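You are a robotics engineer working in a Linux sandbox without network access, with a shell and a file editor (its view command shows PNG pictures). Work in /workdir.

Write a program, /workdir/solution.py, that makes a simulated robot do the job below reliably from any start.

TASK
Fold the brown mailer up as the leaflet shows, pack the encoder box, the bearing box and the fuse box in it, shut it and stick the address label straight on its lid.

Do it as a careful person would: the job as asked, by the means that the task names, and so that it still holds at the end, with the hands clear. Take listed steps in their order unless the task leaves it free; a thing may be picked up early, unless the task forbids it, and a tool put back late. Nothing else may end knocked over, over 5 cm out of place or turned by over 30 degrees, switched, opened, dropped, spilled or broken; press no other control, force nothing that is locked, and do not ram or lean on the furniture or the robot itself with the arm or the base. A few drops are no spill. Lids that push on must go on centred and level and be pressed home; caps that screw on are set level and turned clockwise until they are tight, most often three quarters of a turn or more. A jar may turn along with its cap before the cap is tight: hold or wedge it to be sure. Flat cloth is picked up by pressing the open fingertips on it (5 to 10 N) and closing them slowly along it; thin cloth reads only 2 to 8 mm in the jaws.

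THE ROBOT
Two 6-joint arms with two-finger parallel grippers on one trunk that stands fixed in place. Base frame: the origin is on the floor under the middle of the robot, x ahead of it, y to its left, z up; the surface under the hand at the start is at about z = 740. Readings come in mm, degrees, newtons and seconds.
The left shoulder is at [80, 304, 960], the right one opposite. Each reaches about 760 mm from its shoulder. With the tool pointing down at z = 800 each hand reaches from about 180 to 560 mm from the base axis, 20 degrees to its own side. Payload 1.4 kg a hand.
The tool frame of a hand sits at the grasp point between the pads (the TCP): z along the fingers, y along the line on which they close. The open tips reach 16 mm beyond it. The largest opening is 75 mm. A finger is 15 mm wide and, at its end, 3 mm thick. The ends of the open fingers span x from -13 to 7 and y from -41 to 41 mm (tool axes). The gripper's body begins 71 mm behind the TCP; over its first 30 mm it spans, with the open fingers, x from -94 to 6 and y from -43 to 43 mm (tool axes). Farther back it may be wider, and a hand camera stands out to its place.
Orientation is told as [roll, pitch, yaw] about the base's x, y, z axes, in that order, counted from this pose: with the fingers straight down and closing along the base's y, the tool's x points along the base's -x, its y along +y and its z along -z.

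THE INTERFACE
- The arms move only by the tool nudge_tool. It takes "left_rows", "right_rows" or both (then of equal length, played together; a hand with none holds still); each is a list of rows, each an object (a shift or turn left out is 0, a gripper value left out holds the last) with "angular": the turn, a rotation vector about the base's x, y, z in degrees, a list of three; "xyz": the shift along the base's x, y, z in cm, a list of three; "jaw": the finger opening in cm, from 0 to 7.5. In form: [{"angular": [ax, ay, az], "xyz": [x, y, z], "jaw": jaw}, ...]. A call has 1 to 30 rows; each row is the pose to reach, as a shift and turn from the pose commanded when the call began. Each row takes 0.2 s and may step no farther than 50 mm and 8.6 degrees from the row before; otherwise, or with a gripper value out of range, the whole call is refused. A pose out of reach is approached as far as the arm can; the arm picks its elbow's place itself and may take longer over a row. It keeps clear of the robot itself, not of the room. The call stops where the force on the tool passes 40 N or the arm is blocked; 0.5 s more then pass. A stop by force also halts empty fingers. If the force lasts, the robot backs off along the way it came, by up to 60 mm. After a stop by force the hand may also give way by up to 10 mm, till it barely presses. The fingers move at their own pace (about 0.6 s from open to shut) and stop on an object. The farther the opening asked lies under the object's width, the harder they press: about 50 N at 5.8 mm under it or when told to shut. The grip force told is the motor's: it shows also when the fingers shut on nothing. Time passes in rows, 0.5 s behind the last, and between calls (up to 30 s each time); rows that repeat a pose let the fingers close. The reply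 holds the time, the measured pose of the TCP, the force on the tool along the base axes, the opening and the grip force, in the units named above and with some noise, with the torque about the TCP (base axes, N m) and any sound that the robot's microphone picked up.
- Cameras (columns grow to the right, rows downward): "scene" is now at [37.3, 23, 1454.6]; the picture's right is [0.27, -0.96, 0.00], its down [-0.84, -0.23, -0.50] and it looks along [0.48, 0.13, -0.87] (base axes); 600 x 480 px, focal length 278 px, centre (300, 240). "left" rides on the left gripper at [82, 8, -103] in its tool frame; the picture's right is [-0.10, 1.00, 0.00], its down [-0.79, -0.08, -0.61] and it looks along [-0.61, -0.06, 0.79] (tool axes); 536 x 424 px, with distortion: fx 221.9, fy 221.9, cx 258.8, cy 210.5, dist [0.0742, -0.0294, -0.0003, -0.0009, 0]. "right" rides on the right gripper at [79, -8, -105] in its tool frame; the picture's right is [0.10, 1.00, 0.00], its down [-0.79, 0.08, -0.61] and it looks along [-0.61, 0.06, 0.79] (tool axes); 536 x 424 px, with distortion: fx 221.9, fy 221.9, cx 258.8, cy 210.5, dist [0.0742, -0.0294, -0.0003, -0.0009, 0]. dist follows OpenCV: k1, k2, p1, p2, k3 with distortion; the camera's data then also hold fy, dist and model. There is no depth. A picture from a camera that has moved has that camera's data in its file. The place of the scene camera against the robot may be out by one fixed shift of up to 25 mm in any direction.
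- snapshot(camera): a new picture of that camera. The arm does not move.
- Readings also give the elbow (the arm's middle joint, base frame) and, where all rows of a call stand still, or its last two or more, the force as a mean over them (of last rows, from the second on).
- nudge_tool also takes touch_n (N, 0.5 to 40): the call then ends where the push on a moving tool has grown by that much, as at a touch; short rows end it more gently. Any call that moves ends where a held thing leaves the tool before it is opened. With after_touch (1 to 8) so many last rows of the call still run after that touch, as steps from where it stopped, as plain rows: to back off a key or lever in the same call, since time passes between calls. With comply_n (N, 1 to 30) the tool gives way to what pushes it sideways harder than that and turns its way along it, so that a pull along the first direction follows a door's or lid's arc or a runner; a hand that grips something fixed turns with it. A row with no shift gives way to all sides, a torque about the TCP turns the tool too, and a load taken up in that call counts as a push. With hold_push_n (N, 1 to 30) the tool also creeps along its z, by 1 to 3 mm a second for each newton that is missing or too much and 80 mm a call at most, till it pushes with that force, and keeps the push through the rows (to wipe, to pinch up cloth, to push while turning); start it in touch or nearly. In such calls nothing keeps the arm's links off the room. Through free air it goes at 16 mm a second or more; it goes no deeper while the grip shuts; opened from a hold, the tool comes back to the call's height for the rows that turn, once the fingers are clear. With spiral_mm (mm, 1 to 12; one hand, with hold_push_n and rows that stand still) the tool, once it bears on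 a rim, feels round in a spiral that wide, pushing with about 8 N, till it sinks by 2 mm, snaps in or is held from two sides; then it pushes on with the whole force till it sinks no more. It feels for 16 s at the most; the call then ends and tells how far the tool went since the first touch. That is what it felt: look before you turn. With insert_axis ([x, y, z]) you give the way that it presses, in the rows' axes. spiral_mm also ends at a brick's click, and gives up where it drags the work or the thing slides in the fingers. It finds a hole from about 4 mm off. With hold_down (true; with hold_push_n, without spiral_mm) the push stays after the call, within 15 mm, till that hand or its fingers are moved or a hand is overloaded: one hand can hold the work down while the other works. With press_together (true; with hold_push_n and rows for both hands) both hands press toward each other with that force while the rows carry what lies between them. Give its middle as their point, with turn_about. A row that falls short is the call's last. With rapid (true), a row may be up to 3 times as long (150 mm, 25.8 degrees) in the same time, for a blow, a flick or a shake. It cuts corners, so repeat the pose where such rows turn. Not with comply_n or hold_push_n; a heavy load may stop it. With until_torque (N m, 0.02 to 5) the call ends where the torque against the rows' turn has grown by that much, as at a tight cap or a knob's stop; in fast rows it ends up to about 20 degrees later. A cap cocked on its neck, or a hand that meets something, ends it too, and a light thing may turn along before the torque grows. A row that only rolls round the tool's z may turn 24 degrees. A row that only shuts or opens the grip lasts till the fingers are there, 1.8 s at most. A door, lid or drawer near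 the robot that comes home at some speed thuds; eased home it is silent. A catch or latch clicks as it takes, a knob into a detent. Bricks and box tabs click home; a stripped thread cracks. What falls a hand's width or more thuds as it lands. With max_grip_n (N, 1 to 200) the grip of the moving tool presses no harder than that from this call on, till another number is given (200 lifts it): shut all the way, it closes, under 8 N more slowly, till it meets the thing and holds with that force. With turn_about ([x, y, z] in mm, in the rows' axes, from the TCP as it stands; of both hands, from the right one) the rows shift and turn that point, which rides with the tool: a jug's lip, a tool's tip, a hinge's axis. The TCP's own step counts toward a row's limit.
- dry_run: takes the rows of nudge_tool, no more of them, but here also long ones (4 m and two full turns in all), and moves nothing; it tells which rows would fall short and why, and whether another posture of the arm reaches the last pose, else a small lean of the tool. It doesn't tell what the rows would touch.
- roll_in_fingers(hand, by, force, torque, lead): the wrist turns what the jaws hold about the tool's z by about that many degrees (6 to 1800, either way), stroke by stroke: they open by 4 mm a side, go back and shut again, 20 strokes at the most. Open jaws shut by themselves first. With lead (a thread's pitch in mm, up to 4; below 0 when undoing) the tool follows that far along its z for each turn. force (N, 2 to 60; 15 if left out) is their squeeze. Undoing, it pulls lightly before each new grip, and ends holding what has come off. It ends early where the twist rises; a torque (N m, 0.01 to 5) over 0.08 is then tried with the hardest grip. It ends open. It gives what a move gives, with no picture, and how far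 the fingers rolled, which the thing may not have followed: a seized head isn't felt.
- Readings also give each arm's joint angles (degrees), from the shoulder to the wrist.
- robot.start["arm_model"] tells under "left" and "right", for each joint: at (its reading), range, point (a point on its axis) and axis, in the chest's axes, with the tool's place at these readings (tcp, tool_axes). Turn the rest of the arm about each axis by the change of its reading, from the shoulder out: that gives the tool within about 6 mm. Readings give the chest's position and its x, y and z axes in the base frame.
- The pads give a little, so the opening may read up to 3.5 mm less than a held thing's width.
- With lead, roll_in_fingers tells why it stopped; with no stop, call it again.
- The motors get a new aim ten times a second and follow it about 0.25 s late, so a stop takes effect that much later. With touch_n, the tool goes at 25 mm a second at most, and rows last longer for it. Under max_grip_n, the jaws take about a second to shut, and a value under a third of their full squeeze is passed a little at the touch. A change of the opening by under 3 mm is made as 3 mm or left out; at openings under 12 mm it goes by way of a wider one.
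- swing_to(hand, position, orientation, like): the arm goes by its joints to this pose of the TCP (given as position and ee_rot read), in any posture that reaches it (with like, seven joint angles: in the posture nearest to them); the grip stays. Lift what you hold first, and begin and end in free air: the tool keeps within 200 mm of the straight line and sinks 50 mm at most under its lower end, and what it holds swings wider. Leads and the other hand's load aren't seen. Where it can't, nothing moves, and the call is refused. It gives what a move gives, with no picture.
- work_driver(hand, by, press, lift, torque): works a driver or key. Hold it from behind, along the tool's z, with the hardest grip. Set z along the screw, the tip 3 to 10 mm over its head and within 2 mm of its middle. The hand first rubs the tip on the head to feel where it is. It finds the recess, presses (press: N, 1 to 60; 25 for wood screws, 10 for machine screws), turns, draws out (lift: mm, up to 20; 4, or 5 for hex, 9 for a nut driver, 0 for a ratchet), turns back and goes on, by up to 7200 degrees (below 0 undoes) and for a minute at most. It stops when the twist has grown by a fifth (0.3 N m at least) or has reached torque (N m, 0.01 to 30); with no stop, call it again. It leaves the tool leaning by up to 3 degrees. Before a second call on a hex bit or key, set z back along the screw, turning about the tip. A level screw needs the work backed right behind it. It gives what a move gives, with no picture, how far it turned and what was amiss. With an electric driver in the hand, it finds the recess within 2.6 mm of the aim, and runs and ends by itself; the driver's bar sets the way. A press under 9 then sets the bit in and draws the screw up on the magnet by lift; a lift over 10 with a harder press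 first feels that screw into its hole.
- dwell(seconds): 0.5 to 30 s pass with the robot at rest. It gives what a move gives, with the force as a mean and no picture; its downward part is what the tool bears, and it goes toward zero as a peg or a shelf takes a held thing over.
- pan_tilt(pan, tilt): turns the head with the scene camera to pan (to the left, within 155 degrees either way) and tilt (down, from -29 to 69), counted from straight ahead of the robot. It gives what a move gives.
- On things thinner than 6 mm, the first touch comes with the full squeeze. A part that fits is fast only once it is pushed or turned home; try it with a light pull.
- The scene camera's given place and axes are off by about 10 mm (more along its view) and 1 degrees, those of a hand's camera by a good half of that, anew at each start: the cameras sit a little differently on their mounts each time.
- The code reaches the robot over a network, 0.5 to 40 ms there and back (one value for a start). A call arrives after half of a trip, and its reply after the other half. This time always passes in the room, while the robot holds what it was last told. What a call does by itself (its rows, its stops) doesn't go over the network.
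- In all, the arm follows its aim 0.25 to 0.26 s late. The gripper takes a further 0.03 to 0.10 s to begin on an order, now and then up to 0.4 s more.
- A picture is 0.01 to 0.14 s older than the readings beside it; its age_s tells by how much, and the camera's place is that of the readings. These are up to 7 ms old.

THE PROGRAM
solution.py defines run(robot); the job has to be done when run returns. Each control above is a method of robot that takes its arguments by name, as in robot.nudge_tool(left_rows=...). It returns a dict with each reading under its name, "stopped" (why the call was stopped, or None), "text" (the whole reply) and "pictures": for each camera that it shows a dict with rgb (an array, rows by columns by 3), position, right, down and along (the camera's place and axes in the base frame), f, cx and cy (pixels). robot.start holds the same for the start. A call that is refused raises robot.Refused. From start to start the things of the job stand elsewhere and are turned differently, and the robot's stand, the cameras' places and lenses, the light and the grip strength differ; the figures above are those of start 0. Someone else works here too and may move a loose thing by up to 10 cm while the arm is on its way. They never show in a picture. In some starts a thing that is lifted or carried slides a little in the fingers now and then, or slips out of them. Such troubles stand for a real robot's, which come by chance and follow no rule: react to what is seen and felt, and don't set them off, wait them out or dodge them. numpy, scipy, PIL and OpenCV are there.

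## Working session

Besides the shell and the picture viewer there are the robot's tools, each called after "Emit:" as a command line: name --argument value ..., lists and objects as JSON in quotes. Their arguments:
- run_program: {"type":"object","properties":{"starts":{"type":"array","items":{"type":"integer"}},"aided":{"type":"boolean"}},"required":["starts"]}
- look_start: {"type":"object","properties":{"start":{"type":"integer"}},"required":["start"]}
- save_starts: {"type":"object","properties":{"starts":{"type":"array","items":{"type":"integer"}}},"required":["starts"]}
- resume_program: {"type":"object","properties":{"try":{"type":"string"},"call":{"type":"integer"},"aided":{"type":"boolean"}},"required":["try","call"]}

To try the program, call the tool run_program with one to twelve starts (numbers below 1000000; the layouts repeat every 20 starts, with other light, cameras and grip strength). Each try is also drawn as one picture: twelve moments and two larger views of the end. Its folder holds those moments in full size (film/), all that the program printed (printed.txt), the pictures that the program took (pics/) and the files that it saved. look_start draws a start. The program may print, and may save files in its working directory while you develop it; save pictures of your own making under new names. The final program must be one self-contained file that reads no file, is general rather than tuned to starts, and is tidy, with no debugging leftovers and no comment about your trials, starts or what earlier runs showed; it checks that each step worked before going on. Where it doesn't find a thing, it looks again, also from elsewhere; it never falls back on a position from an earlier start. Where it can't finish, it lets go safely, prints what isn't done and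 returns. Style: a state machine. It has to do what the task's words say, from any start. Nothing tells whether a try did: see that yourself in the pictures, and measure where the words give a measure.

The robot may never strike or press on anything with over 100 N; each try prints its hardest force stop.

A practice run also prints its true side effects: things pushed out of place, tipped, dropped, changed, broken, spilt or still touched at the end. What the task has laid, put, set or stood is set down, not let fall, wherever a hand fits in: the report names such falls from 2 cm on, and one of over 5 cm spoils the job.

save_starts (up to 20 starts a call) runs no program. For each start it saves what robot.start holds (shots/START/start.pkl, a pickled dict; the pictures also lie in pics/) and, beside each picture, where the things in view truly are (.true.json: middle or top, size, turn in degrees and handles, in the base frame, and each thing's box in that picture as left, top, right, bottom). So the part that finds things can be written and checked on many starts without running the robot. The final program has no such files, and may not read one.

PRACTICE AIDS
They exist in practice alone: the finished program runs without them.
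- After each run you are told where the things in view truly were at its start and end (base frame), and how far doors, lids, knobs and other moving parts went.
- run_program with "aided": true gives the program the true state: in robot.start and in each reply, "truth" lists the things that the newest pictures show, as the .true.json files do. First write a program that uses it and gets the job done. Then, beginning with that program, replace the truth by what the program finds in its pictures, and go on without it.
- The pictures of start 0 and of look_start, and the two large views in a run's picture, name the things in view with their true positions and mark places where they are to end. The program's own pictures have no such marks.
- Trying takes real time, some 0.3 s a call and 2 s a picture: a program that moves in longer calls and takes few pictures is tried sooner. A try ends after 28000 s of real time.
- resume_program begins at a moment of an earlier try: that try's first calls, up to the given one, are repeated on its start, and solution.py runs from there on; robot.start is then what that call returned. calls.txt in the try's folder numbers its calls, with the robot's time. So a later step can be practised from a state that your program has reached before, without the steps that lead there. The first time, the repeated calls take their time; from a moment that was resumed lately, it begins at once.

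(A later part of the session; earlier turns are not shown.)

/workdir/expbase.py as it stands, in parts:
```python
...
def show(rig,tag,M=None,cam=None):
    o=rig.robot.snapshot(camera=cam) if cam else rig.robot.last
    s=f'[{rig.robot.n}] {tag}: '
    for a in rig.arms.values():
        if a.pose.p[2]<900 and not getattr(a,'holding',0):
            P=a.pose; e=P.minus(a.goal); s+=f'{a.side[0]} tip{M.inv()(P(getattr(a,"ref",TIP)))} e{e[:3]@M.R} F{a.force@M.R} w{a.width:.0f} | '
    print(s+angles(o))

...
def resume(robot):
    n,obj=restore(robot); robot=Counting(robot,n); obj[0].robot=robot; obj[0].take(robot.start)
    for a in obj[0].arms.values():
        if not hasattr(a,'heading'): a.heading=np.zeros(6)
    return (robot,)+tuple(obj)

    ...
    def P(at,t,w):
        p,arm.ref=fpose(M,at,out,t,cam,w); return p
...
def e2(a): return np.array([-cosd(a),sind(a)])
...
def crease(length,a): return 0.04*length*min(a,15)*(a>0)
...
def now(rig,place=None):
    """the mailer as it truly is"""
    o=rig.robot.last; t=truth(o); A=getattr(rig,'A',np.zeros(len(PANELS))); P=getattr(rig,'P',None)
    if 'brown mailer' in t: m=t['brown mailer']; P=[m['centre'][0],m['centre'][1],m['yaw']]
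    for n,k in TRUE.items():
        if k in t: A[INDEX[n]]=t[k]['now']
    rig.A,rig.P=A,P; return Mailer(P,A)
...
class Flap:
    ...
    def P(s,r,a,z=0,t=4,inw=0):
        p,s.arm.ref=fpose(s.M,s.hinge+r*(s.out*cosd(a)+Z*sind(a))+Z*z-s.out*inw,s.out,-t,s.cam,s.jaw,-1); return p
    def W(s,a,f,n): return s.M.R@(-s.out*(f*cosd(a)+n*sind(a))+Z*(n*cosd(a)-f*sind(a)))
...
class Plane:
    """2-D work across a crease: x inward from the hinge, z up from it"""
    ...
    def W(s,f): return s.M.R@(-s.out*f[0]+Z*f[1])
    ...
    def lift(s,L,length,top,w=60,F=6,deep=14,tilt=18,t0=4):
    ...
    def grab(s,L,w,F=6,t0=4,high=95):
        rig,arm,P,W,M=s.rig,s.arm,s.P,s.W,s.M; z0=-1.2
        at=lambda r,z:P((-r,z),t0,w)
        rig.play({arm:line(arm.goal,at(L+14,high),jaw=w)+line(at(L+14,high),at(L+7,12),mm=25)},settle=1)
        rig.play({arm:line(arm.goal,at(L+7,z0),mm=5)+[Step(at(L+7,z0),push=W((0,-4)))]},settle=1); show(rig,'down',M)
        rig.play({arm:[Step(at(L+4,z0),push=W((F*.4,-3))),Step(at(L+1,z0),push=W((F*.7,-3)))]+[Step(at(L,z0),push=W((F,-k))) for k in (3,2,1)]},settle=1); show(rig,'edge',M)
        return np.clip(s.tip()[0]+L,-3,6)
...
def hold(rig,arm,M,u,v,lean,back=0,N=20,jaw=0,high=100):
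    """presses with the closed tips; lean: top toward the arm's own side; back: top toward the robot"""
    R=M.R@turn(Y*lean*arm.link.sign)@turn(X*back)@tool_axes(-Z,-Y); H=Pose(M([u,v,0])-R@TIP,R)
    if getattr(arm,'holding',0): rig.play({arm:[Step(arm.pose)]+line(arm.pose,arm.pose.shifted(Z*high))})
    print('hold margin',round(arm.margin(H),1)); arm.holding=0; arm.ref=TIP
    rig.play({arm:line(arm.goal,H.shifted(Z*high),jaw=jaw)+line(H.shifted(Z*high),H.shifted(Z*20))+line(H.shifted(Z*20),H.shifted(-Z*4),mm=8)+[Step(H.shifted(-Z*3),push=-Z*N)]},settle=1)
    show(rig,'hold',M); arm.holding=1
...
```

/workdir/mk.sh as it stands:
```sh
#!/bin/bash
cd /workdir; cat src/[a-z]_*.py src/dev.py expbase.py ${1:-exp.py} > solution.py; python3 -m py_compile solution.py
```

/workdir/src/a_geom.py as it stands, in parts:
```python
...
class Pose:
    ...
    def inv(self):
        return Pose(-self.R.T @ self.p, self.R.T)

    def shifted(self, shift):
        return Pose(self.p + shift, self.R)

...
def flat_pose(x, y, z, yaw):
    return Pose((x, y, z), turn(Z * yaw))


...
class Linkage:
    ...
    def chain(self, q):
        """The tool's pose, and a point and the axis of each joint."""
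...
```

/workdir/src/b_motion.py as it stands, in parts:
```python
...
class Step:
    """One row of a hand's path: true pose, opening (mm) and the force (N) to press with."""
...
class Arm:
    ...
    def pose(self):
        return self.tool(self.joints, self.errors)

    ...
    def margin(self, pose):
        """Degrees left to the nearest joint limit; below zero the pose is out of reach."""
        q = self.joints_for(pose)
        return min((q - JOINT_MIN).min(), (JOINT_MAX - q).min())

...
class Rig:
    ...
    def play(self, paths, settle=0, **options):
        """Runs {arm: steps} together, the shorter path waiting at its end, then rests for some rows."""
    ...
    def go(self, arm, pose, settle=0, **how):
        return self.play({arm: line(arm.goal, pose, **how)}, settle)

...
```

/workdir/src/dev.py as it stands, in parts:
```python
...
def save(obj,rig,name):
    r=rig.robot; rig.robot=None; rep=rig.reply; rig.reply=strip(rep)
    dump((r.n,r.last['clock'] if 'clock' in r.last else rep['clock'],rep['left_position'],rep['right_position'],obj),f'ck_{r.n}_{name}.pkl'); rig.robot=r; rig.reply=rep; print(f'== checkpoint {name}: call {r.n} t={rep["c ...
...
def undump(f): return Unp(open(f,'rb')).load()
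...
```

Emit:
resume_program --try "038_start4" --call 61 --aided true

```text
start 4: the program ran to its end; ended at 134 s after 19 calls; force stops 0; side effects: parcel is still touched; parcel front is still touched; picture: runs/039_start4/film.png
truly, at the start (base frame, mm): brown mailer middle [381.0, 39.0, 741.0], turned -94.0 degrees; encoder box middle [578.0, 373.0, 748.0], turned 28.0 degrees; brown mailer inside top [385.0, 39.0, 743.0], turned -94.0 degrees; bearing box middle [576.0, 457.0, 748.0], turned 180.0 degrees; fuse box middle [517.0, 258.0, 748.0], turned -120.0 degrees; address label middle [377.0, -287.0, 815.0], turned -67.0 degrees; label feeder middle [420.0, -268.0, 777.0], turned -67.0 degrees; brown mailer right inner wall middle [368.0, -165.0, 741.0], turned to -0.0 degrees (shut 90.0, open 0.0); brown mailer right wall top middle [371.0, -126.0, 741.0], turned to -0.0 degrees (shut 90.0, open 0.0); brown mailer right outer wall middle [373.0, -86.0, 741.0], turned to -0.0 degrees (shut 90.0, open 0.0); brown mailer right front ear middle [293.0, -61.0, 741.0], turned to -0.0 degrees (shut 90.0, open 0.0); brown mailer right back ear middle [456.0, -71.0, 741.0], turned to 0.0 degrees (shut 90.0, open 0.0); brown mailer left inner wall middle [394.0, 242.0, 741.0], turned to -0.0 degrees (shut 90.0, open 0.0); brown mailer right lid wing middle [537.0, -74.0, 741.0], turned to 0.0 degrees (shut 90.0, open 0.0)
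truly, at the end (base frame, mm): brown mailer middle [379.0, 37.0, 741.0], turned -93.0 degrees; encoder box middle [578.0, 373.0, 748.0], turned 28.0 degrees; brown mailer inside top [383.0, 37.0, 743.0], turned -93.0 degrees; bearing box middle [576.0, 457.0, 748.0], turned 180.0 degrees; fuse box middle [517.0, 258.0, 748.0], turned -120.0 degrees; address label middle [377.0, -287.0, 815.0], turned -67.0 degrees; brown mailer right outer wall middle [373.0, -88.0, 742.0], turned to 0.5 degrees (shut 90.0, open 0.0); brown mailer left inner wall middle [384.0, 142.0, 821.0], turned to 4.8 degrees (shut 90.0, open 0.0); brown mailer right front ear middle [292.0, -64.0, 742.0], turned to 1.2 degrees (shut 90.0, open 0.0); brown mailer right wall top middle [371.0, -128.0, 742.0], turned to -0.0 degrees (shut 90.0, open 0.0); brown mailer left wall top middle [386.0, 172.0, 797.0], turned to 90.5 degrees (shut 90.0, open 0.0); brown mailer right back ear middle [455.0, -73.0, 742.0], turned to 1.2 degrees (shut 90.0, open 0.0); brown mailer left outer wall middle [385.0, 150.0, 768.0], turned to 46.8 degrees (shut 90.0, open 0.0); brown mailer front wall middle [296.0, 41.0, 741.0], turned to 0.0 degrees (shut 90.0, open 0.0); brown mailer back wall middle [462.0, 32.0, 742.0], turned to 0.0 degrees (shut 90.0, open 0.0); brown mailer right inner wall middle [369.0, -167.0, 743.0], turned to -0.0 degrees (shut 90.0, open 0.0)
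truly, parts that move: brown mailer right inner wall turns from 90 (shut) to 0 (open) degrees: -0 at the start, -0 to -0 on the way, -0 at the end; brown mailer right wall top turns from 90 (shut) to 0 (open) degrees: -0 at the start, -0 to -0 on the way, -0 at the end; brown mailer right outer wall turns from 90 (shut) to 0 (open) degrees: -0 at the start, -0 to 0.5 on the way, 0.5 at the end; brown mailer right front ear turns from 90 (shut) to 0 (open) degrees: -0 at the start, -0 to 1.2 on the way, 1.2 at the end; brown mailer right back ear turns from 90 (shut) to 0 (open) degrees: 0 at the start, 0 to 1.2 on the way, 1.2 at the end; brown mailer left inner wall turns from 90 (shut) to 0 (open) degrees: -0 at the start, -6.1 to 32.3 on the way, 4.8 at the end; brown mailer right lid wing turns from 90 (shut) to 0 (open) degrees: 0 at the start, 0 to 0.4 on the way, 0.4 at the end; brown mailer left front ear turns from 90 (shut) to 0 (open) degrees: 67.2 at the start, 67.1 to 67.2 on the way, 67.1 at the end
restored /workdir/runs/038_start4/ck_61_inner.pkl 0.2
[63] down: l tip[-171.2    1.4   -2. ] e[0.6 1.5 1. ] F[-0.4  0.5  5.1] w75 | M[379, 37, 741] -93 t0 Lt=78 Li=15 Lfe=67
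[64] edge: l tip[-163.2    0.9   -3. ] e[ 1.5  0.8 -0.1] F[-6.1 -2.6  0.9] w75 | M[379, 37, 741] -93 t0 Lt=86 Li=14 Lfe=67
[65] lift60: l tip[-129.9    0.3   57. ] e[-2.9  0.4 -6.4] F[-5.3 -0.4  1.1] w75 | M[379, 37, 741] -93 t0 Lo=56 Lt=74 Li=14 Lfe=67
[66] off: l tip[-157.4    2.9   33.5] e[1.5 2.7 0.9] F[1.3 0.4 1.5] w75 | M[379, 37, 741] -93 t0 Lo=24 Lt=73 Li=14 Lfe=67
[67] free: l tip[-149.9   -4.1  135. ] e[2.  0.3 2.2] F[-0.6  0.3 -2.4] w75 | M[379, 37, 741] -93 t0 Lo=24 Lt=73 Li=14 Lfe=67
== checkpoint outer: call 67 t=114.1
[68] ready: l tip[-198.5   -0.9   34.4] e[-1.7 -0.7 -2.5] F[-1.8 -0.1  1.1] w54 | M[379, 37, 741] -93 t0 Lo=24 Lt=72 Li=14 Lfe=67
[69] close[ 24.3  45.  -14.8  54.    8.3]: l tip[-173.8    0.4   29.8] e[-1.9  0.6 -2. ] F[-2.5  4.7 -2.8] w54 | M[379, 37, 741] -93 t0 Lo=26 Lt=82 Li=14 Lfe=67
[70] close[24.3 45.  10.8 54.   7.2]: l tip[-155.1    0.5   14.1] e[-2.1  0.5 -0.4] F[-1.4  0.5  2.9] w54 | M[379, 37, 741] -93 t0 Lo=26 Lt=111 Li=18 Lfe=67
[71] close[34.3 45.  20.  54.   0. ]: l tip[-136.7    1.7   22.2] e[-1.4  1.7 -2.1] F[-2.8  4.4 -1.9] w54 | M[379, 37, 741] -93 t0 Lo=33 Lt=108 Li=18 Lfe=67
[72] close[65. 27. 25. 56.  0.]: l tip[-112.3   -0.    41. ] e[-3.1 -0.1 -0.8] F[-1.3 -1.1 -2. ] w57 | M[379, 37, 742] -93 t0 Lo=63 Lt=99 Li=18 Lfe=67
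[73] close[90.  2. 32. 56.  0.]: l tip[-91.2  -0.9  40.5] e[-2.5 -0.9  0.9] F[-2.8 -5.5  0.5] w57 | M[379, 37, 741] -93 t0 Lo=88 Lt=104 Li=18 Lfe=67
[74] close[90.  1. 45. 36.  0.]: l tip[-88.8  -0.3  30. ] e[ 0.2 -0.4  3.4] F[0.9 0.3 3. ] w36 | M[379, 37, 741] -93 t0 Lo=91 Lt=124 Li=21 Lfe=67
[75] close[90.  0. 52. 12.  0.]: l tip[-87.1  -0.2  30.2] e[ 2.1  0.1 10.8] F[-0.4  1.8  7.3] w21 | M[379, 37, 741] -93 t0 Lo=86 Lt=161 Li=-6 Lfe=67
== checkpoint closed: call 75 t=129.2
[77] pinch: l tip[-85.5  -3.2  30.5] e[ 1.5  0.5 11.2] F[-3.9  3.5 11.5] w22 | M[379, 37, 741] -93 t0 Lo=86 Lt=161 Li=-6 Lfe=67
[78] open: l tip[-86.5  -4.1  19.7] e[ 0.9 -0.6  0.2] F[-1.  -0.4  3.3] w30 | M[379, 37, 741] -93 t0 Lo=82 Lt=149 Li=11 Lfe=67
[80] free: l tip[-87.9  -5.1 109.6] e[-0.4 -1.6  0.1] F[-0.6 -1.3 -1.9] w30 | M[379, 37, 741] -93 t0 Lo=47 Lt=90 Li=5 Rfe=1 Rbe=1
== checkpoint free: call 80 t=133.7
```

```bash
cd /workdir && python3 vt.py 039 0 100 2 1.2; grep -n "" runs/039_start4/printed.txt | head -3; ls runs/039_start4 runs/039_start4/film
```

```text
0
1:restored /workdir/runs/038_start4/ck_61_inner.pkl 0.2
2:[63] down: l tip[-171.2    1.4   -2. ] e[0.6 1.5 1. ] F[-0.4  0.5  5.1] w75 | M[379, 37, 741] -93 t0 Lt=78 Li=15 Lfe=67
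3:[64] edge: l tip[-163.2    0.9   -3. ] e[ 1.5  0.8 -0.1] F[-6.1 -2.6  0.9] w75 | M[379, 37, 741] -93 t0 Lt=86 Li=14 Lfe=67
runs/039_start4:
calls.txt
ck_67_outer.pkl
ck_75_closed.pkl
ck_80_free.pkl
film
film.png
log.pkl
pics
printed.txt
solution.py

runs/039_start4/film:
00_72s.png
01_77s.png
02_83s.png
03_89s.png
04_95s.png
05_102s.png
06_102s.png
07_107s.png
08_114s.png
09_121s.png
10_128s.png
11_134s.pngTraceback (most recent call last):
  File "/workdir/vt.py", line 22, in <module>
    print(len(fs)); sheet([pic(f) for f in fs],int(a[4]) if len(a)>4 else 3,scale=float(a[5]) if len(a)>5 else .8)
                    ~~~~~^^^^^^^^^^^^^^^^^^^^^^^^^^^^^^^^^^^^^^^^^^^^^^^^^^^^^^^^^^^^^^^^^^^^^^^^^^^^^^^^^^^^^^^^^
  File "/workdir/vt.py", line 7, in sheet
    h=max(i.shape[0] for i in ims); w=max(i.shape[1] for i in ims)
ValueError: max() iterable argument is empty
```

View /workdir/v/a.png

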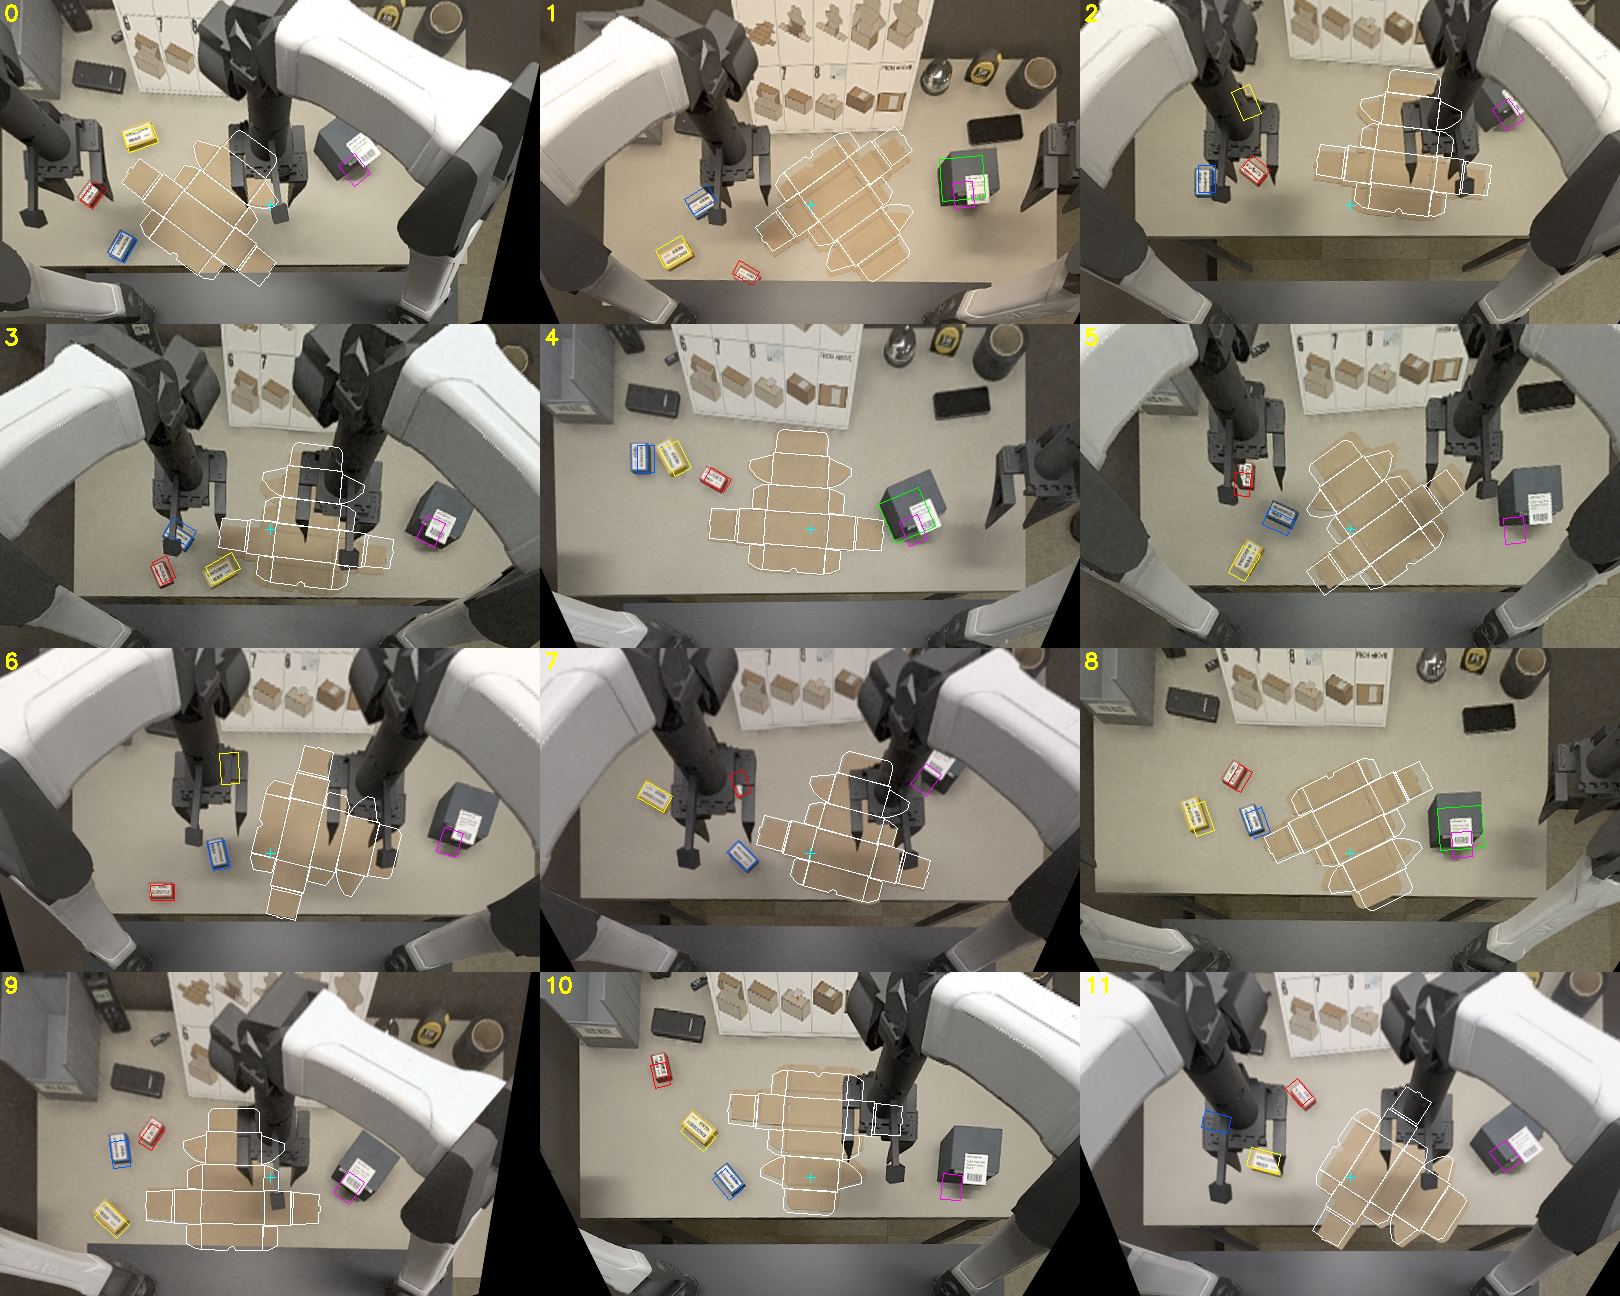

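```bash
cd /workdir && ls runs/039_start4/pics; cat > exp.py <<'EOF'
def run(robot):
    robot,rig,M=resume(robot); L,R=rig.left,rig.right; R.holding=1
    rig.go(L,L.goal.shifted(Z*40))
    m=now(rig); p=Plane(rig,L,m.pose,[-52,-46.5],-Y,cam=-X)
    print('margins',[round(L.margin(p.P(e2(a)*72,t,45))) for a,t in((0,4),(60,12),(105,18))])
    p.lift(72.5,170,112,w=45)
    rig.go(L,L.goal.shifted(m.pose.R@[0,-60,0]),mm=15);  rig.go(L,L.goal.shifted(m.pose.R@[0,-20,70]),settle=1); show(rig,'free',M)
    save((rig,M),rig,'front')
    show(rig,'look',M,'scene');show(rig,'look',M,'left')
EOF
./mk.sh
```

```text
102_left.json
102_left.png
105_left.json
105_left.png
```

Emit:
resume_program --try "039_start4" --call 80 --aided true

```text
start 4: the program ran to its end; ended at 145 s after 12 calls; force stops 1, the hardest at 41 N; side effects: parcel is still touched; parcel front is still touched; picture: runs/040_start4/film.png
truly, at the start (base frame, mm): brown mailer middle [381.0, 39.0, 741.0], turned -94.0 degrees; encoder box middle [578.0, 373.0, 748.0], turned 28.0 degrees; brown mailer inside top [385.0, 39.0, 743.0], turned -94.0 degrees; bearing box middle [576.0, 457.0, 748.0], turned 180.0 degrees; fuse box middle [517.0, 258.0, 748.0], turned -120.0 degrees; address label middle [377.0, -287.0, 815.0], turned -67.0 degrees; label feeder middle [420.0, -268.0, 777.0], turned -67.0 degrees; brown mailer right inner wall middle [368.0, -165.0, 741.0], turned to -0.0 degrees (shut 90.0, open 0.0); brown mailer right wall top middle [371.0, -126.0, 741.0], turned to -0.0 degrees (shut 90.0, open 0.0); brown mailer right outer wall middle [373.0, -86.0, 741.0], turned to -0.0 degrees (shut 90.0, open 0.0); brown mailer right front ear middle [293.0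, -61.0, 741.0], turned to -0.0 degrees (shut 90.0, open 0.0); brown mailer right back ear middle [456.0, -71.0, 741.0], turned to 0.0 degrees (shut 90.0, open 0.0); brown mailer left inner wall middle [394.0, 242.0, 741.0], turned to -0.0 degrees (shut 90.0, open 0.0); brown mailer right lid wing middle [537.0, -74.0, 741.0], turned to 0.0 degrees (shut 90.0, open 0.0)
truly, at the end (base frame, mm): brown mailer middle [383.0, 33.0, 741.0], turned -95.0 degrees; encoder box middle [578.0, 373.0, 748.0], turned 28.0 degrees; brown mailer inside top [387.0, 33.0, 743.0], turned -95.0 degrees; bearing box middle [576.0, 457.0, 748.0], turned 180.0 degrees; fuse box middle [517.0, 258.0, 748.0], turned -120.0 degrees; address label middle [377.0, -287.0, 815.0], turned -67.0 degrees; brown mailer right outer wall middle [373.0, -92.0, 742.0], turned to 0.2 degrees (shut 90.0, open 0.0); brown mailer left front ear middle [310.0, 132.0, 760.0], turned to 66.7 degrees (shut 90.0, open 0.0); brown mailer right front ear middle [293.0, -65.0, 742.0], turned to 1.2 degrees (shut 90.0, open 0.0); brown mailer right wall top middle [370.0, -131.0, 742.0], turned to -0.0 degrees (shut 90.0, open 0.0); brown mailer front wall middle [301.0, 40.0, 742.0], turned to 0.0 degrees (shut 90.0, open 0.0); brown mailer right back ear middle [456.0, -79.0, 742.0], turned to 1.2 degrees (shut 90.0, open 0.0); brown mailer back wall middle [466.0, 26.0, 742.0], turned to -0.0 degrees (shut 90.0, open 0.0); brown mailer left inner wall middle [392.0, 141.0, 821.0], turned to 4.6 degrees (shut 90.0, open 0.0); brown mailer right inner wall middle [367.0, -170.0, 742.0], turned to -0.0 degrees (shut 90.0, open 0.0); brown mailer left outer wall middle [392.0, 147.0, 767.0], turned to 44.9 degrees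 (shut 90.0, open 0.0)
truly, parts that move: brown mailer right inner wall turns from 90 (shut) to 0 (open) degrees: -0 at the start, -0 to -0 on the way, -0 at the end; brown mailer right wall top turns from 90 (shut) to 0 (open) degrees: -0 at the start, -0 to -0 on the way, -0 at the end; brown mailer right outer wall turns from 90 (shut) to 0 (open) degrees: -0 at the start, -0 to 0.5 on the way, 0.2 at the end; brown mailer right front ear turns from 90 (shut) to 0 (open) degrees: -0 at the start, -0 to 1.2 on the way, 1.2 at the end; brown mailer right back ear turns from 90 (shut) to 0 (open) degrees: 0 at the start, 0 to 1.2 on the way, 1.2 at the end; brown mailer left inner wall turns from 90 (shut) to 0 (open) degrees: -0 at the start, -6.1 to 20.6 on the way, 4.6 at the end; brown mailer right lid wing turns from 90 (shut) to 0 (open) degrees: 0 at the start, 0 to 0 on the way, 0 at the end; brown mailer front wall turns from 90 (shut) to 0 (open) degrees: 0 at the start, 0 to 0.1 on the way, 0 at the end
on the tool passed its limit at 41 N (the readings are from after the stop) (hand on the other arm); the commanded pose is now the measured one []
[83] down: l tip[ -58.  -129.6   49.7] e[0. 0. 0.] F[-1.8 -3.1  4.8] w44 | M[382, 34, 741] -94 t0 Lo=45 Li=5 Lfe=67 Rfe=1 Rbe=1
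call cut short: None ['left hand out of reach, approached as far as the arm can: row 1 (row 1: the arm would meet the other arm; short by 12.0 mm and 1.0 degrees)']
[84] edge: l tip[ -57.5 -129.    49. ] e[0. 0. 0.] F[-5.9 -8.1 16.8] w44 | M[382, 34, 741] -94 t0 Lo=45 Li=5 Lfe=67 Rfe=1 Rbe=1
call cut short: None ['left hand out of reach, approached as far as the arm can: row 1 (row 1: the arm would meet the other arm; short by 34.0 mm and 4.0 degrees)']
[85] lift24: l tip[ -57.5 -128.9   48.9] e[0. 0. 0.] F[-6.4 -8.  17. ] w44 | M[382, 34, 741] -94 t0 Lo=45 Li=5 Lfe=67 Rfe=1 Rbe=1
call cut short: None ['left hand out of reach, approached as far as the arm can: row 1 (row 1: the arm would meet the other arm; short by 33.0 mm and 5.0 degrees)']
[86] lift52: l tip[ -57.5 -128.7   48.9] e[0. 0. 0.] F[-6.6 -8.7 16.7] w44 | M[382, 34, 741] -94 t0 Lo=45 Li=5 Lfe=67 Rfe=1 Rbe=1
call cut short: None ['left hand out of reach, approached as far as the arm can: row 1 (row 1: the arm would meet the other arm; short by 31.0 mm and 6.0 degrees)']
[87] lift88: l tip[ -57.7 -128.    48.7] e[0. 0. 0.] F[-5.5 -8.1 15.4] w44 | M[383, 33, 741] -94 t0 Lo=45 Li=5 Lfe=67 Rfe=1 Rbe=1
call cut short: None ['left hand out of reach, approached as far as the arm can: row 1 (row 1: the arm would meet the other arm; short by 35.0 mm and 6.0 degrees)']
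[88] lift112: l tip[ -57.7 -127.8   48.6] e[0. 0. 0.] F[-4.9 -8.4 14.1] w44 | M[383, 33, 741] -95 t0 Lo=45 Li=5 Lfe=67 Rfe=1 Rbe=1
call cut short: None ['left hand out of reach, approached as far as the arm can: row 1 (row 1: the arm would meet the other arm; short by 15.0 mm and 2.0 degrees)']
call cut short: None ['left hand out of reach, approached as far as the arm can: row 1 (row 1: the arm would meet the other arm; short by 25.0 mm and 1.0 degrees)']
[90] free: l tip[ -53.2 -130.4   48.5] e[0. 0. 0.] F[-4.7 -8.8 14.4] w44 | M[383, 33, 741] -95 t0 Lo=45 Li=5 Lfe=67 Rfe=1 Rbe=1
== checkpoint front: call 90 t=145.3
[91] look: l tip[ -53.2 -130.4   48.5] e[0. 0. 0.] F[-4.7 -8.8 14.4] w44 | M[383, 33, 741] -95 t0 Lo=45 Li=5 Lfe=67 Rfe=1 Rbe=1
[92] look: l tip[ -53.2 -130.4   48.5] e[0. 0. 0.] F[-4.7 -8.8 14.4] w44 | M[383, 33, 741] -95 t0 Lo=45 Li=5 Lfe=67 Rfe=1 Rbe=1
```

View /workdir/runs/040_start4/film/11_145s.png

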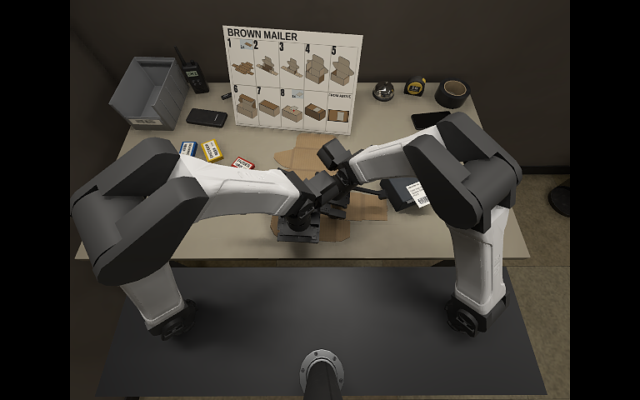

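```bash
cd /workdir && head -5 runs/040_start4/printed.txt; python3 - <<'EOF'
from vt import *
n,t,l,r,(rig,M)=undump('runs/040_start4/ck_90_front.pkl')
M=flat_pose(383,33,743,-95)
for a in rig.arms.values():
    P=M.inv()*a.pose; print(a.side,P.p,P.R.T*100,a.q)
    print(M.inv()(a.link.chain(a.q)[1]))
EOF
```

```text
restored /workdir/runs/039_start4/ck_80_free.pkl 0.3
margins [57, 51, 54]
call cut short: stopped in row 4 (left hand): the force on the tool passed its limit at 41 N (the readings are from after the stop) (hand on the other arm); the commanded pose is now the measured one []
[83] down: l tip[ -58.  -129.6   49.7] e[0. 0. 0.] F[-1.8 -3.1  4.8] w44 | M[382, 34, 741] -94 t0 Lo=45 Li=5 Lfe=67 Rfe=1 Rbe=1
call cut short: None ['left hand out of reach, approached as far as the arm can: row 1 (row 1: the arm would meet the other arm; short by 12.0 mm and 1.0 degrees)']
left [ -56.1 -112.6   66.1] [[-99.9  -3.2   1.8]
 [ -3.   99.7   7.4]
 [ -2.    7.4 -99.7]] [ 48.5  24.2 117.3  40.1  92.1 -43. ]
[[-237.8 -345.   217. ]
 [-224.1 -330.5  217. ]
 [-149.6 -252.   457.8]
 [ -12.2 -107.3  303.4]
 [ -13.6 -108.8  229.4]
 [ -13.6 -108.8  229.4]]
right [73.  -9.1 19.7] [[  91.9   -0.4  -39.5]
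 [  -0.9 -100.    -1.1]
 [ -39.4    1.4  -91.9]] [ 40.2  33.  114.7  10.5  74.2 -41.5]
[[ 359.9 -292.7  217. ]
 [ 345.7 -278.7  217. ]
 [ 243.6 -177.3  438.4]
 [ 114.8  -49.4  263.4]
 [  95.3  -30.   194.7]
 [  95.3  -30.   194.7]]
```

```bash
cd /workdir && cat > exp.py <<'EOF'
def run(robot):
    robot,rig,M=resume(robot); L,R=rig.left,rig.right; R.holding=1
    rig.go(L,L.goal.shifted(Z*40+Y*60))
    m=now(rig); hold(rig,R,m.pose,72,5,22,high=50)
    save((rig,M),rig,'hold')
    m=now(rig); p=Plane(rig,L,m.pose,[-56,-46.5],-Y,cam=-X)
    print('margins',[round(L.margin(p.P(e2(a)*72,t,45))) for a,t in((0,4),(60,12),(105,18))])
    p.lift(72.5,170,112,w=45)
    rig.go(L,L.goal.shifted(m.pose.R@[0,-60,0]),mm=15);  rig.go(L,L.goal.shifted(m.pose.R@[0,-20,70]),settle=1); show(rig,'free',M)
    save((rig,M),rig,'front')
    show(rig,'look',M,'scene');show(rig,'look',M,'left')
EOF
./mk.sh
```

```text
(no output)
```

Emit:
resume_program --try "039_start4" --call 80 --aided true

```text
start 4: the program ran to its end; ended at 158 s after 14 calls; force stops 0; side effects: parcel is still touched; picture: runs/041_start4/film.png
truly, at the start (base frame, mm): brown mailer middle [381.0, 39.0, 741.0], turned -94.0 degrees; encoder box middle [578.0, 373.0, 748.0], turned 28.0 degrees; brown mailer inside top [385.0, 39.0, 743.0], turned -94.0 degrees; bearing box middle [576.0, 457.0, 748.0], turned 180.0 degrees; fuse box middle [517.0, 258.0, 748.0], turned -120.0 degrees; address label middle [377.0, -287.0, 815.0], turned -67.0 degrees; label feeder middle [420.0, -268.0, 777.0], turned -67.0 degrees; brown mailer right inner wall middle [368.0, -165.0, 741.0], turned to -0.0 degrees (shut 90.0, open 0.0); brown mailer right wall top middle [371.0, -126.0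, 741.0], turned to -0.0 degrees (shut 90.0, open 0.0); brown mailer right outer wall middle [373.0, -86.0, 741.0], turned to -0.0 degrees (shut 90.0, open 0.0); brown mailer right front ear middle [293.0, -61.0, 741.0], turned to -0.0 degrees (shut 90.0, open 0.0); brown mailer right back ear middle [456.0, -71.0, 741.0], turned to 0.0 degrees (shut 90.0, open 0.0); brown mailer left inner wall middle [394.0, 242.0, 741.0], turned to -0.0 degrees (shut 90.0, open 0.0); brown mailer right lid wing middle [537.0, -74.0, 741.0], turned to 0.0 degrees (shut 90.0, open 0.0)
truly, at the end (base frame, mm): brown mailer middle [382.0, 37.0, 741.0], turned -95.0 degrees; encoder box middle [578.0, 373.0, 748.0], turned 28.0 degrees; brown mailer inside top [386.0, 36.0, 743.0], turned -95.0 degrees; bearing box middle [576.0, 457.0, 748.0], turned 180.0 degrees; fuse box middle [517.0, 258.0, 748.0], turned -120.0 degrees; address label middle [377.0, -287.0, 815.0], turned -67.0 degrees; brown mailer right outer wall middle [372.0, -88.0, 742.0], turned to 0.3 degrees (shut 90.0, open 0.0); brown mailer right back ear middle [454.0, -75.0, 742.0], turned to 1.1 degrees (shut 90.0, open 0.0); brown mailer right wall top middle [368.0, -128.0, 742.0], turned to -0.0 degrees (shut 90.0, open 0.0); brown mailer right front ear middle [292.0, -62.0, 742.0], turned to 1.1 degrees (shut 90.0, open 0.0); brown mailer back wall middle [465.0, 30.0, 742.0], turned to 0.0 degrees (shut 90.0, open 0.0); brown mailer front wall middle [300.0, 44.0, 742.0], turned to 0.0 degrees (shut 90.0, open 0.0); brown mailer right inner wall middle [365.0, -166.0, 742.0], turned to -0.0 degrees (shut 90.0, open 0.0); brown mailer left inner wall middle [391.0, 143.0, 821.0], turned to 4.6 degrees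 (shut 90.0, open 0.0); brown mailer left front ear middle [309.0, 136.0, 760.0], turned to 66.8 degrees (shut 90.0, open 0.0); brown mailer left wall top middle [394.0, 173.0, 796.0], turned to 90.2 degrees (shut 90.0, open 0.0)
truly, parts that move: brown mailer right inner wall turns from 90 (shut) to 0 (open) degrees: -0 at the start, -0 to -0 on the way, -0 at the end; brown mailer right wall top turns from 90 (shut) to 0 (open) degrees: -0 at the start, -0 to -0 on the way, -0 at the end; brown mailer right outer wall turns from 90 (shut) to 0 (open) degrees: -0 at the start, -0 to 0.5 on the way, 0.3 at the end; brown mailer right front ear turns from 90 (shut) to 0 (open) degrees: -0 at the start, -0 to 1.2 on the way, 1.1 at the end; brown mailer right back ear turns from 90 (shut) to 0 (open) degrees: 0 at the start, 0 to 1.2 on the way, 1.1 at the end; brown mailer left inner wall turns from 90 (shut) to 0 (open) degrees: -0 at the start, -0 to 4.8 on the way, 4.6 at the end; brown mailer right lid wing turns from 90 (shut) to 0 (open) degrees: 0 at the start, 0 to 0 on the way, 0 at the end; brown mailer left wall top turns from 90 (shut) to 0 (open) degrees: 90.5 at the start, 90.2 to 90.5 on the way, 90.2 at the end
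restored /workdir/runs/039_start4/ck_80_free.pkl 0.4
hold margin 69.0
[83] hold: r tip[73.4 -1.1 -3.1] e[ 1.4 -5.8 -0.2] F[-2.2  1.2 21.1] w0 | M[379, 37, 741] -93 t0 Lo=47 Lt=90 Li=5 Rfe=1 Rbe=1
== checkpoint hold: call 83 t=141.0
margins [56, 52, 54]
[85] down: l tip[ -55.1 -124.2   -3. ] e[ 0.9 -0.2 -0.3] F[-0.3 -0.5  6.4] w44 | M[379, 37, 741] -93 t0 Lo=47 Li=5 Lfe=67 Rfe=1 Rbe=1
[86] edge: l tip[ -57.1 -117.5   -3.8] e[-0.9  1.4 -0.9] F[-3.9 -7.5  1.4] w45 | M[381, 37, 741] -94 t0 Lo=46 Li=5 Lfe=67 Rfe=1 Rbe=1
[87] lift24: l tip[-41.1 -77.2  31.4] e[14.1 32.3  7.7] F[ 0.3 -1.4 -2.8] w44 | M[382, 37, 741] -95 t0 Lo=46 Lt=90 Li=5 Lfe=67 Rfe=1 Rbe=1
[88] lift52: l tip[-43.  -61.7  53.9] e[12.2 27.4  2. ] F[ 2.5  2.5 -0.6] w44 | M[382, 37, 741] -95 t0 Lo=46 Lt=90 Li=5 Lfe=67 Rfe=1 Rbe=1
[89] lift88: l tip[-53.4 -43.4  57.1] e[ 2.3  6.1 -0.3] F[-2.4 -3.1  0.9] w44 | M[382, 37, 741] -95 t0 Lo=46 Lt=90 Li=5 Lfe=67 Rfe=1 Rbe=1
[90] lift112: l tip[-54.9 -17.5  53.6] e[1.  8.4 2.3] F[-3.6 -4.3  1.4] w44 | M[382, 37, 741] -95 t0 Lo=46 Lt=90 Li=5 Lfe=67 Rfe=1 Rbe=1
[92] free: l tip[ -49.  -108.7  125.4] e[2.6 0.4 3.7] F[-1.4 -0.5 -1.6] w44 | M[382, 37, 741] -95 t0 Lt=90 Li=5 Lfe=67 Rfe=1 Rbe=1
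== checkpoint front: call 92 t=158.4
[93] look: l tip[ -49.  -108.7  125.4] e[2.6 0.4 3.7] F[-1.4 -0.5 -1.6] w44 | M[382, 37, 741] -95 t0 Lt=90 Li=5 Lfe=67 Rfe=1 Rbe=1
[94] look: l tip[ -49.  -108.7  125.4] e[2.6 0.4 3.7] F[-1.4 -0.5 -1.6] w44 | M[382, 37, 741] -95 t0 Lt=90 Li=5 Lfe=67 Rfe=1 Rbe=1
```

```bash
cd /workdir && cat > exp.py <<'EOF'
def run(robot):
    robot,rig,M=resume(robot); L,R=rig.left,rig.right; R.holding=1
    for t,F,w in ((4,5,45),(9,5,45),(15,4,45)):
        m=now(rig); p=Plane(rig,L,m.pose,[-50,-46.5],-Y,cam=-X); P,W=p.P,p.W; n=lambda a:e2(a+90)
        print('--',t,F)
        Lr=72.5-p.grab(72.5,w,F=F,t0=t,high=40)
        arc=lambda a:Step(P(e2(a)*Lr-n(a)*1.2,t,w),push=W(-e2(a)*F+n(a)*crease(170,a)/Lr))
        for a in (1,2,4,7,12):
            rig.play({L:[arc(a-.7),arc(a)]},settle=1); show(rig,f'a{a}',p.M)
        rig.play({L:[Step(P((-Lr,20),t,w)),Step(P((-Lr-15,30),t,w))]},settle=1)
EOF
./mk.sh
```

```text
(no output)
```

Emit:
resume_program --try "041_start4" --call 83 --aided true

```text
start 4: the program ran to its end; ended at 179 s after 27 calls; force stops 0; side effects: parcel is still touched; picture: runs/042_start4/film.png
truly, at the start (base frame, mm): brown mailer middle [381.0, 39.0, 741.0], turned -94.0 degrees; encoder box middle [578.0, 373.0, 748.0], turned 28.0 degrees; brown mailer inside top [385.0, 39.0, 743.0], turned -94.0 degrees; bearing box middle [576.0, 457.0, 748.0], turned 180.0 degrees; fuse box middle [517.0, 258.0, 748.0], turned -120.0 degrees; address label middle [377.0, -287.0, 815.0], turned -67.0 degrees; label feeder middle [420.0, -268.0, 777.0], turned -67.0 degrees; brown mailer right inner wall middle [368.0, -165.0, 741.0], turned to -0.0 degrees (shut 90.0, open 0.0); brown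 mailer right wall top middle [371.0, -126.0, 741.0], turned to -0.0 degrees (shut 90.0, open 0.0); brown mailer right outer wall middle [373.0, -86.0, 741.0], turned to -0.0 degrees (shut 90.0, open 0.0); brown mailer right front ear middle [293.0, -61.0, 741.0], turned to -0.0 degrees (shut 90.0, open 0.0); brown mailer right back ear middle [456.0, -71.0, 741.0], turned to 0.0 degrees (shut 90.0, open 0.0); brown mailer left inner wall middle [394.0, 242.0, 741.0], turned to -0.0 degrees (shut 90.0, open 0.0); brown mailer right lid wing middle [537.0, -74.0, 741.0], turned to 0.0 degrees (shut 90.0, open 0.0)
truly, at the end (base frame, mm): brown mailer middle [382.0, 36.0, 741.0], turned -95.0 degrees; encoder box middle [578.0, 373.0, 748.0], turned 28.0 degrees; brown mailer inside top [386.0, 36.0, 743.0], turned -95.0 degrees; bearing box middle [576.0, 457.0, 748.0], turned 180.0 degrees; fuse box middle [517.0, 258.0, 748.0], turned -120.0 degrees; address label middle [377.0, -287.0, 815.0], turned -67.0 degrees; brown mailer right outer wall middle [372.0, -88.0, 742.0], turned to 0.4 degrees (shut 90.0, open 0.0); brown mailer left front ear middle [308.0, 135.0, 761.0], turned to 66.8 degrees (shut 90.0, open 0.0); brown mailer front wall middle [299.0, 43.0, 742.0], turned to 0.5 degrees (shut 90.0, open 0.0); brown mailer right back ear middle [455.0, -75.0, 742.0], turned to 1.1 degrees (shut 90.0, open 0.0); brown mailer right wall top middle [369.0, -128.0, 742.0], turned to -0.0 degrees (shut 90.0, open 0.0); brown mailer right front ear middle [292.0, -62.0, 742.0], turned to 1.1 degrees (shut 90.0, open 0.0); brown mailer back wall middle [465.0, 30.0, 742.0], turned to 0.0 degrees (shut 90.0, open 0.0); brown mailer right inner wall middle [366.0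, -167.0, 742.0], turned to -0.0 degrees (shut 90.0, open 0.0); brown mailer left inner wall middle [390.0, 142.0, 821.0], turned to 4.7 degrees (shut 90.0, open 0.0); brown mailer left outer wall middle [391.0, 150.0, 768.0], turned to 46.1 degrees (shut 90.0, open 0.0)
truly, parts that move: brown mailer right inner wall turns from 90 (shut) to 0 (open) degrees: -0 at the start, -0 to -0 on the way, -0 at the end; brown mailer right wall top turns from 90 (shut) to 0 (open) degrees: -0 at the start, -0 to -0 on the way, -0 at the end; brown mailer right outer wall turns from 90 (shut) to 0 (open) degrees: -0 at the start, -0 to 0.5 on the way, 0.4 at the end; brown mailer right front ear turns from 90 (shut) to 0 (open) degrees: -0 at the start, -0 to 1.2 on the way, 1.1 at the end; brown mailer right back ear turns from 90 (shut) to 0 (open) degrees: 0 at the start, 0 to 1.2 on the way, 1.1 at the end; brown mailer left inner wall turns from 90 (shut) to 0 (open) degrees: -0 at the start, -0 to 4.8 on the way, 4.7 at the end; brown mailer right lid wing turns from 90 (shut) to 0 (open) degrees: 0 at the start, 0 to 0 on the way, 0 at the end; brown mailer left wall top turns from 90 (shut) to 0 (open) degrees: 90.5 at the start, 90.4 to 90.5 on the way, 90.4 at the end
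2 -3.6] w45 | M[380, 37, 741] -93 t0 Lo=47 Li=5 Lfe=67 Rfe=1 Rbe=1
[88] a2: l tip[ -49.8 -119.3   -3.9] e[ 0.2  0.1 -3.7] F[-0.1 -2.3 -3.3] w45 | M[380, 37, 741] -93 t0 Lo=47 Li=5 Lfe=67 Rfe=1 Rbe=1
[89] a4: l tip[ -50.2 -119.6   -1.4] e[-0.1 -0.2 -3.8] F[-1.1 -5.4 -3.6] w45 | M[380, 37, 741] -93 t0 F=2 Lo=47 Li=5 Lfe=67 Rfe=1 Rbe=1
[90] a7: l tip[ -50.3 -119.1    1.9] e[-0.2 -0.  -4.3] F[ 0.5 -3.3 -4. ] w45 | M[380, 37, 741] -93 t0 F=5 Lo=47 Li=5 Lfe=67 Rfe=1 Rbe=1
[91] a12: l tip[-36.9 -96.7  16.3] e[12.6 20.   5.4] F[ 0.5  0.3 -2.2] w44 | M[380, 37, 741] -94 t0 Lo=46 Li=5 Lfe=67 Rfe=1 Rbe=1
-- 9 5
[94] down: l tip[ -49.6 -126.7   -2.3] e[ 0.4 -0.6  0.3] F[-1.2  1.2  7.7] w44 | M[380, 37, 741] -94 t0 Lo=46 Li=5 Lfe=67 Rfe=1 Rbe=1
[95] edge: l tip[ -49.5 -119.9   -3.6] e[ 0.6 -0.8 -0.9] F[-2.5 -6.5  0.1] w45 | M[380, 37, 741] -94 t0 Lo=46 Li=5 Lfe=67 Rfe=1 Rbe=1
[96] a1: l tip[ -50.5 -119.2   -3.9] e[-0.5  0.8 -2.6] F[-0.5 -2.4 -3.4] w45 | M[381, 36, 741] -94 t0 Lo=46 Li=5 Lfe=67 Rfe=1 Rbe=1
[97] a2: l tip[ -50.6 -119.    -3.3] e[-0.5  0.9 -3.2] F[-0.  -2.2 -3.9] w45 | M[381, 36, 741] -94 t0 F=1 Lo=46 Li=5 Lfe=67 Rfe=1 Rbe=1
[98] a4: l tip[ -50.6 -118.8   -1.4] e[-0.6  1.  -3.8] F[ 1.  -1.5 -3.3] w45 | M[381, 36, 741] -94 t0 F=2 Lo=46 Li=5 Lfe=67 Rfe=1 Rbe=1
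[99] a7: l tip[ -50.4 -119.3    3. ] e[-0.3  0.2 -3.3] F[-1.3 -3.8 -3.9] w45 | M[381, 36, 741] -94 t0 F=6 Lo=46 Li=5 Lfe=67 Rfe=1 Rbe=1
[100] a12: l tip[-35.6 -98.6  17.7] e[13.7 18.3  6.6] F[ 0.6 -0.8 -1.9] w44 | M[381, 36, 741] -94 t0 Lo=46 Li=5 Lfe=67 Rfe=1 Rbe=1
-- 15 4
[103] down: l tip[ -49.6 -126.7   -2.1] e[ 0.4 -0.6  0.5] F[0.4 0.5 8.4] w44 | M[381, 36, 741] -94 t0 Lo=46 Li=5 Lfe=67 Rfe=1 Rbe=1
[104] edge: l tip[ -47.9 -119.6   -3.1] e[ 2.  -0.6 -0.4] F[-2.3 -5.3  0.6] w45 | M[381, 36, 741] -94 t0 Lo=46 Li=5 Lfe=67 Rfe=1 Rbe=1
[105] a1: l tip[ -48.  -119.4   -3.7] e[ 1.8  0.1 -2.2] F[-0.8 -3.6 -4. ] w45 | M[381, 36, 741] -94 t0 Lo=46 Li=5 Lfe=67 Rfe=1 Rbe=1
[106] a2: l tip[ -48.2 -119.2   -1.9] e[ 1.6  0.3 -1.7] F[ 0.4 -2.3 -3.9] w45 | M[382, 36, 741] -94 t0 F=1 Lo=46 Li=5 Lfe=67 Rfe=1 Rbe=1
[107] a4: l tip[ -48.2 -119.2   -0.6] e[ 1.6  0.2 -2.9] F[-0.3 -2.7 -3.9] w45 | M[382, 36, 741] -94 t0 F=3 Lo=46 Li=5 Lfe=67 Rfe=1 Rbe=1
[108] a7: l tip[ -48.2 -119.3    2.6] e[ 1.8 -0.2 -3.5] F[ 0.  -2.1 -5.2] w45 | M[382, 36, 741] -95 t0 F=5 Lo=46 Li=5 Lfe=67 Rfe=1 Rbe=1
[109] a12: l tip[ -36.8 -102.7   18.5] e[12.7 14.4  6.9] F[ 0.3  0.1 -1.5] w44 | M[382, 36, 741] -95 t0 Lo=46 Li=5 Lfe=67 Rfe=1 Rbe=1
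```

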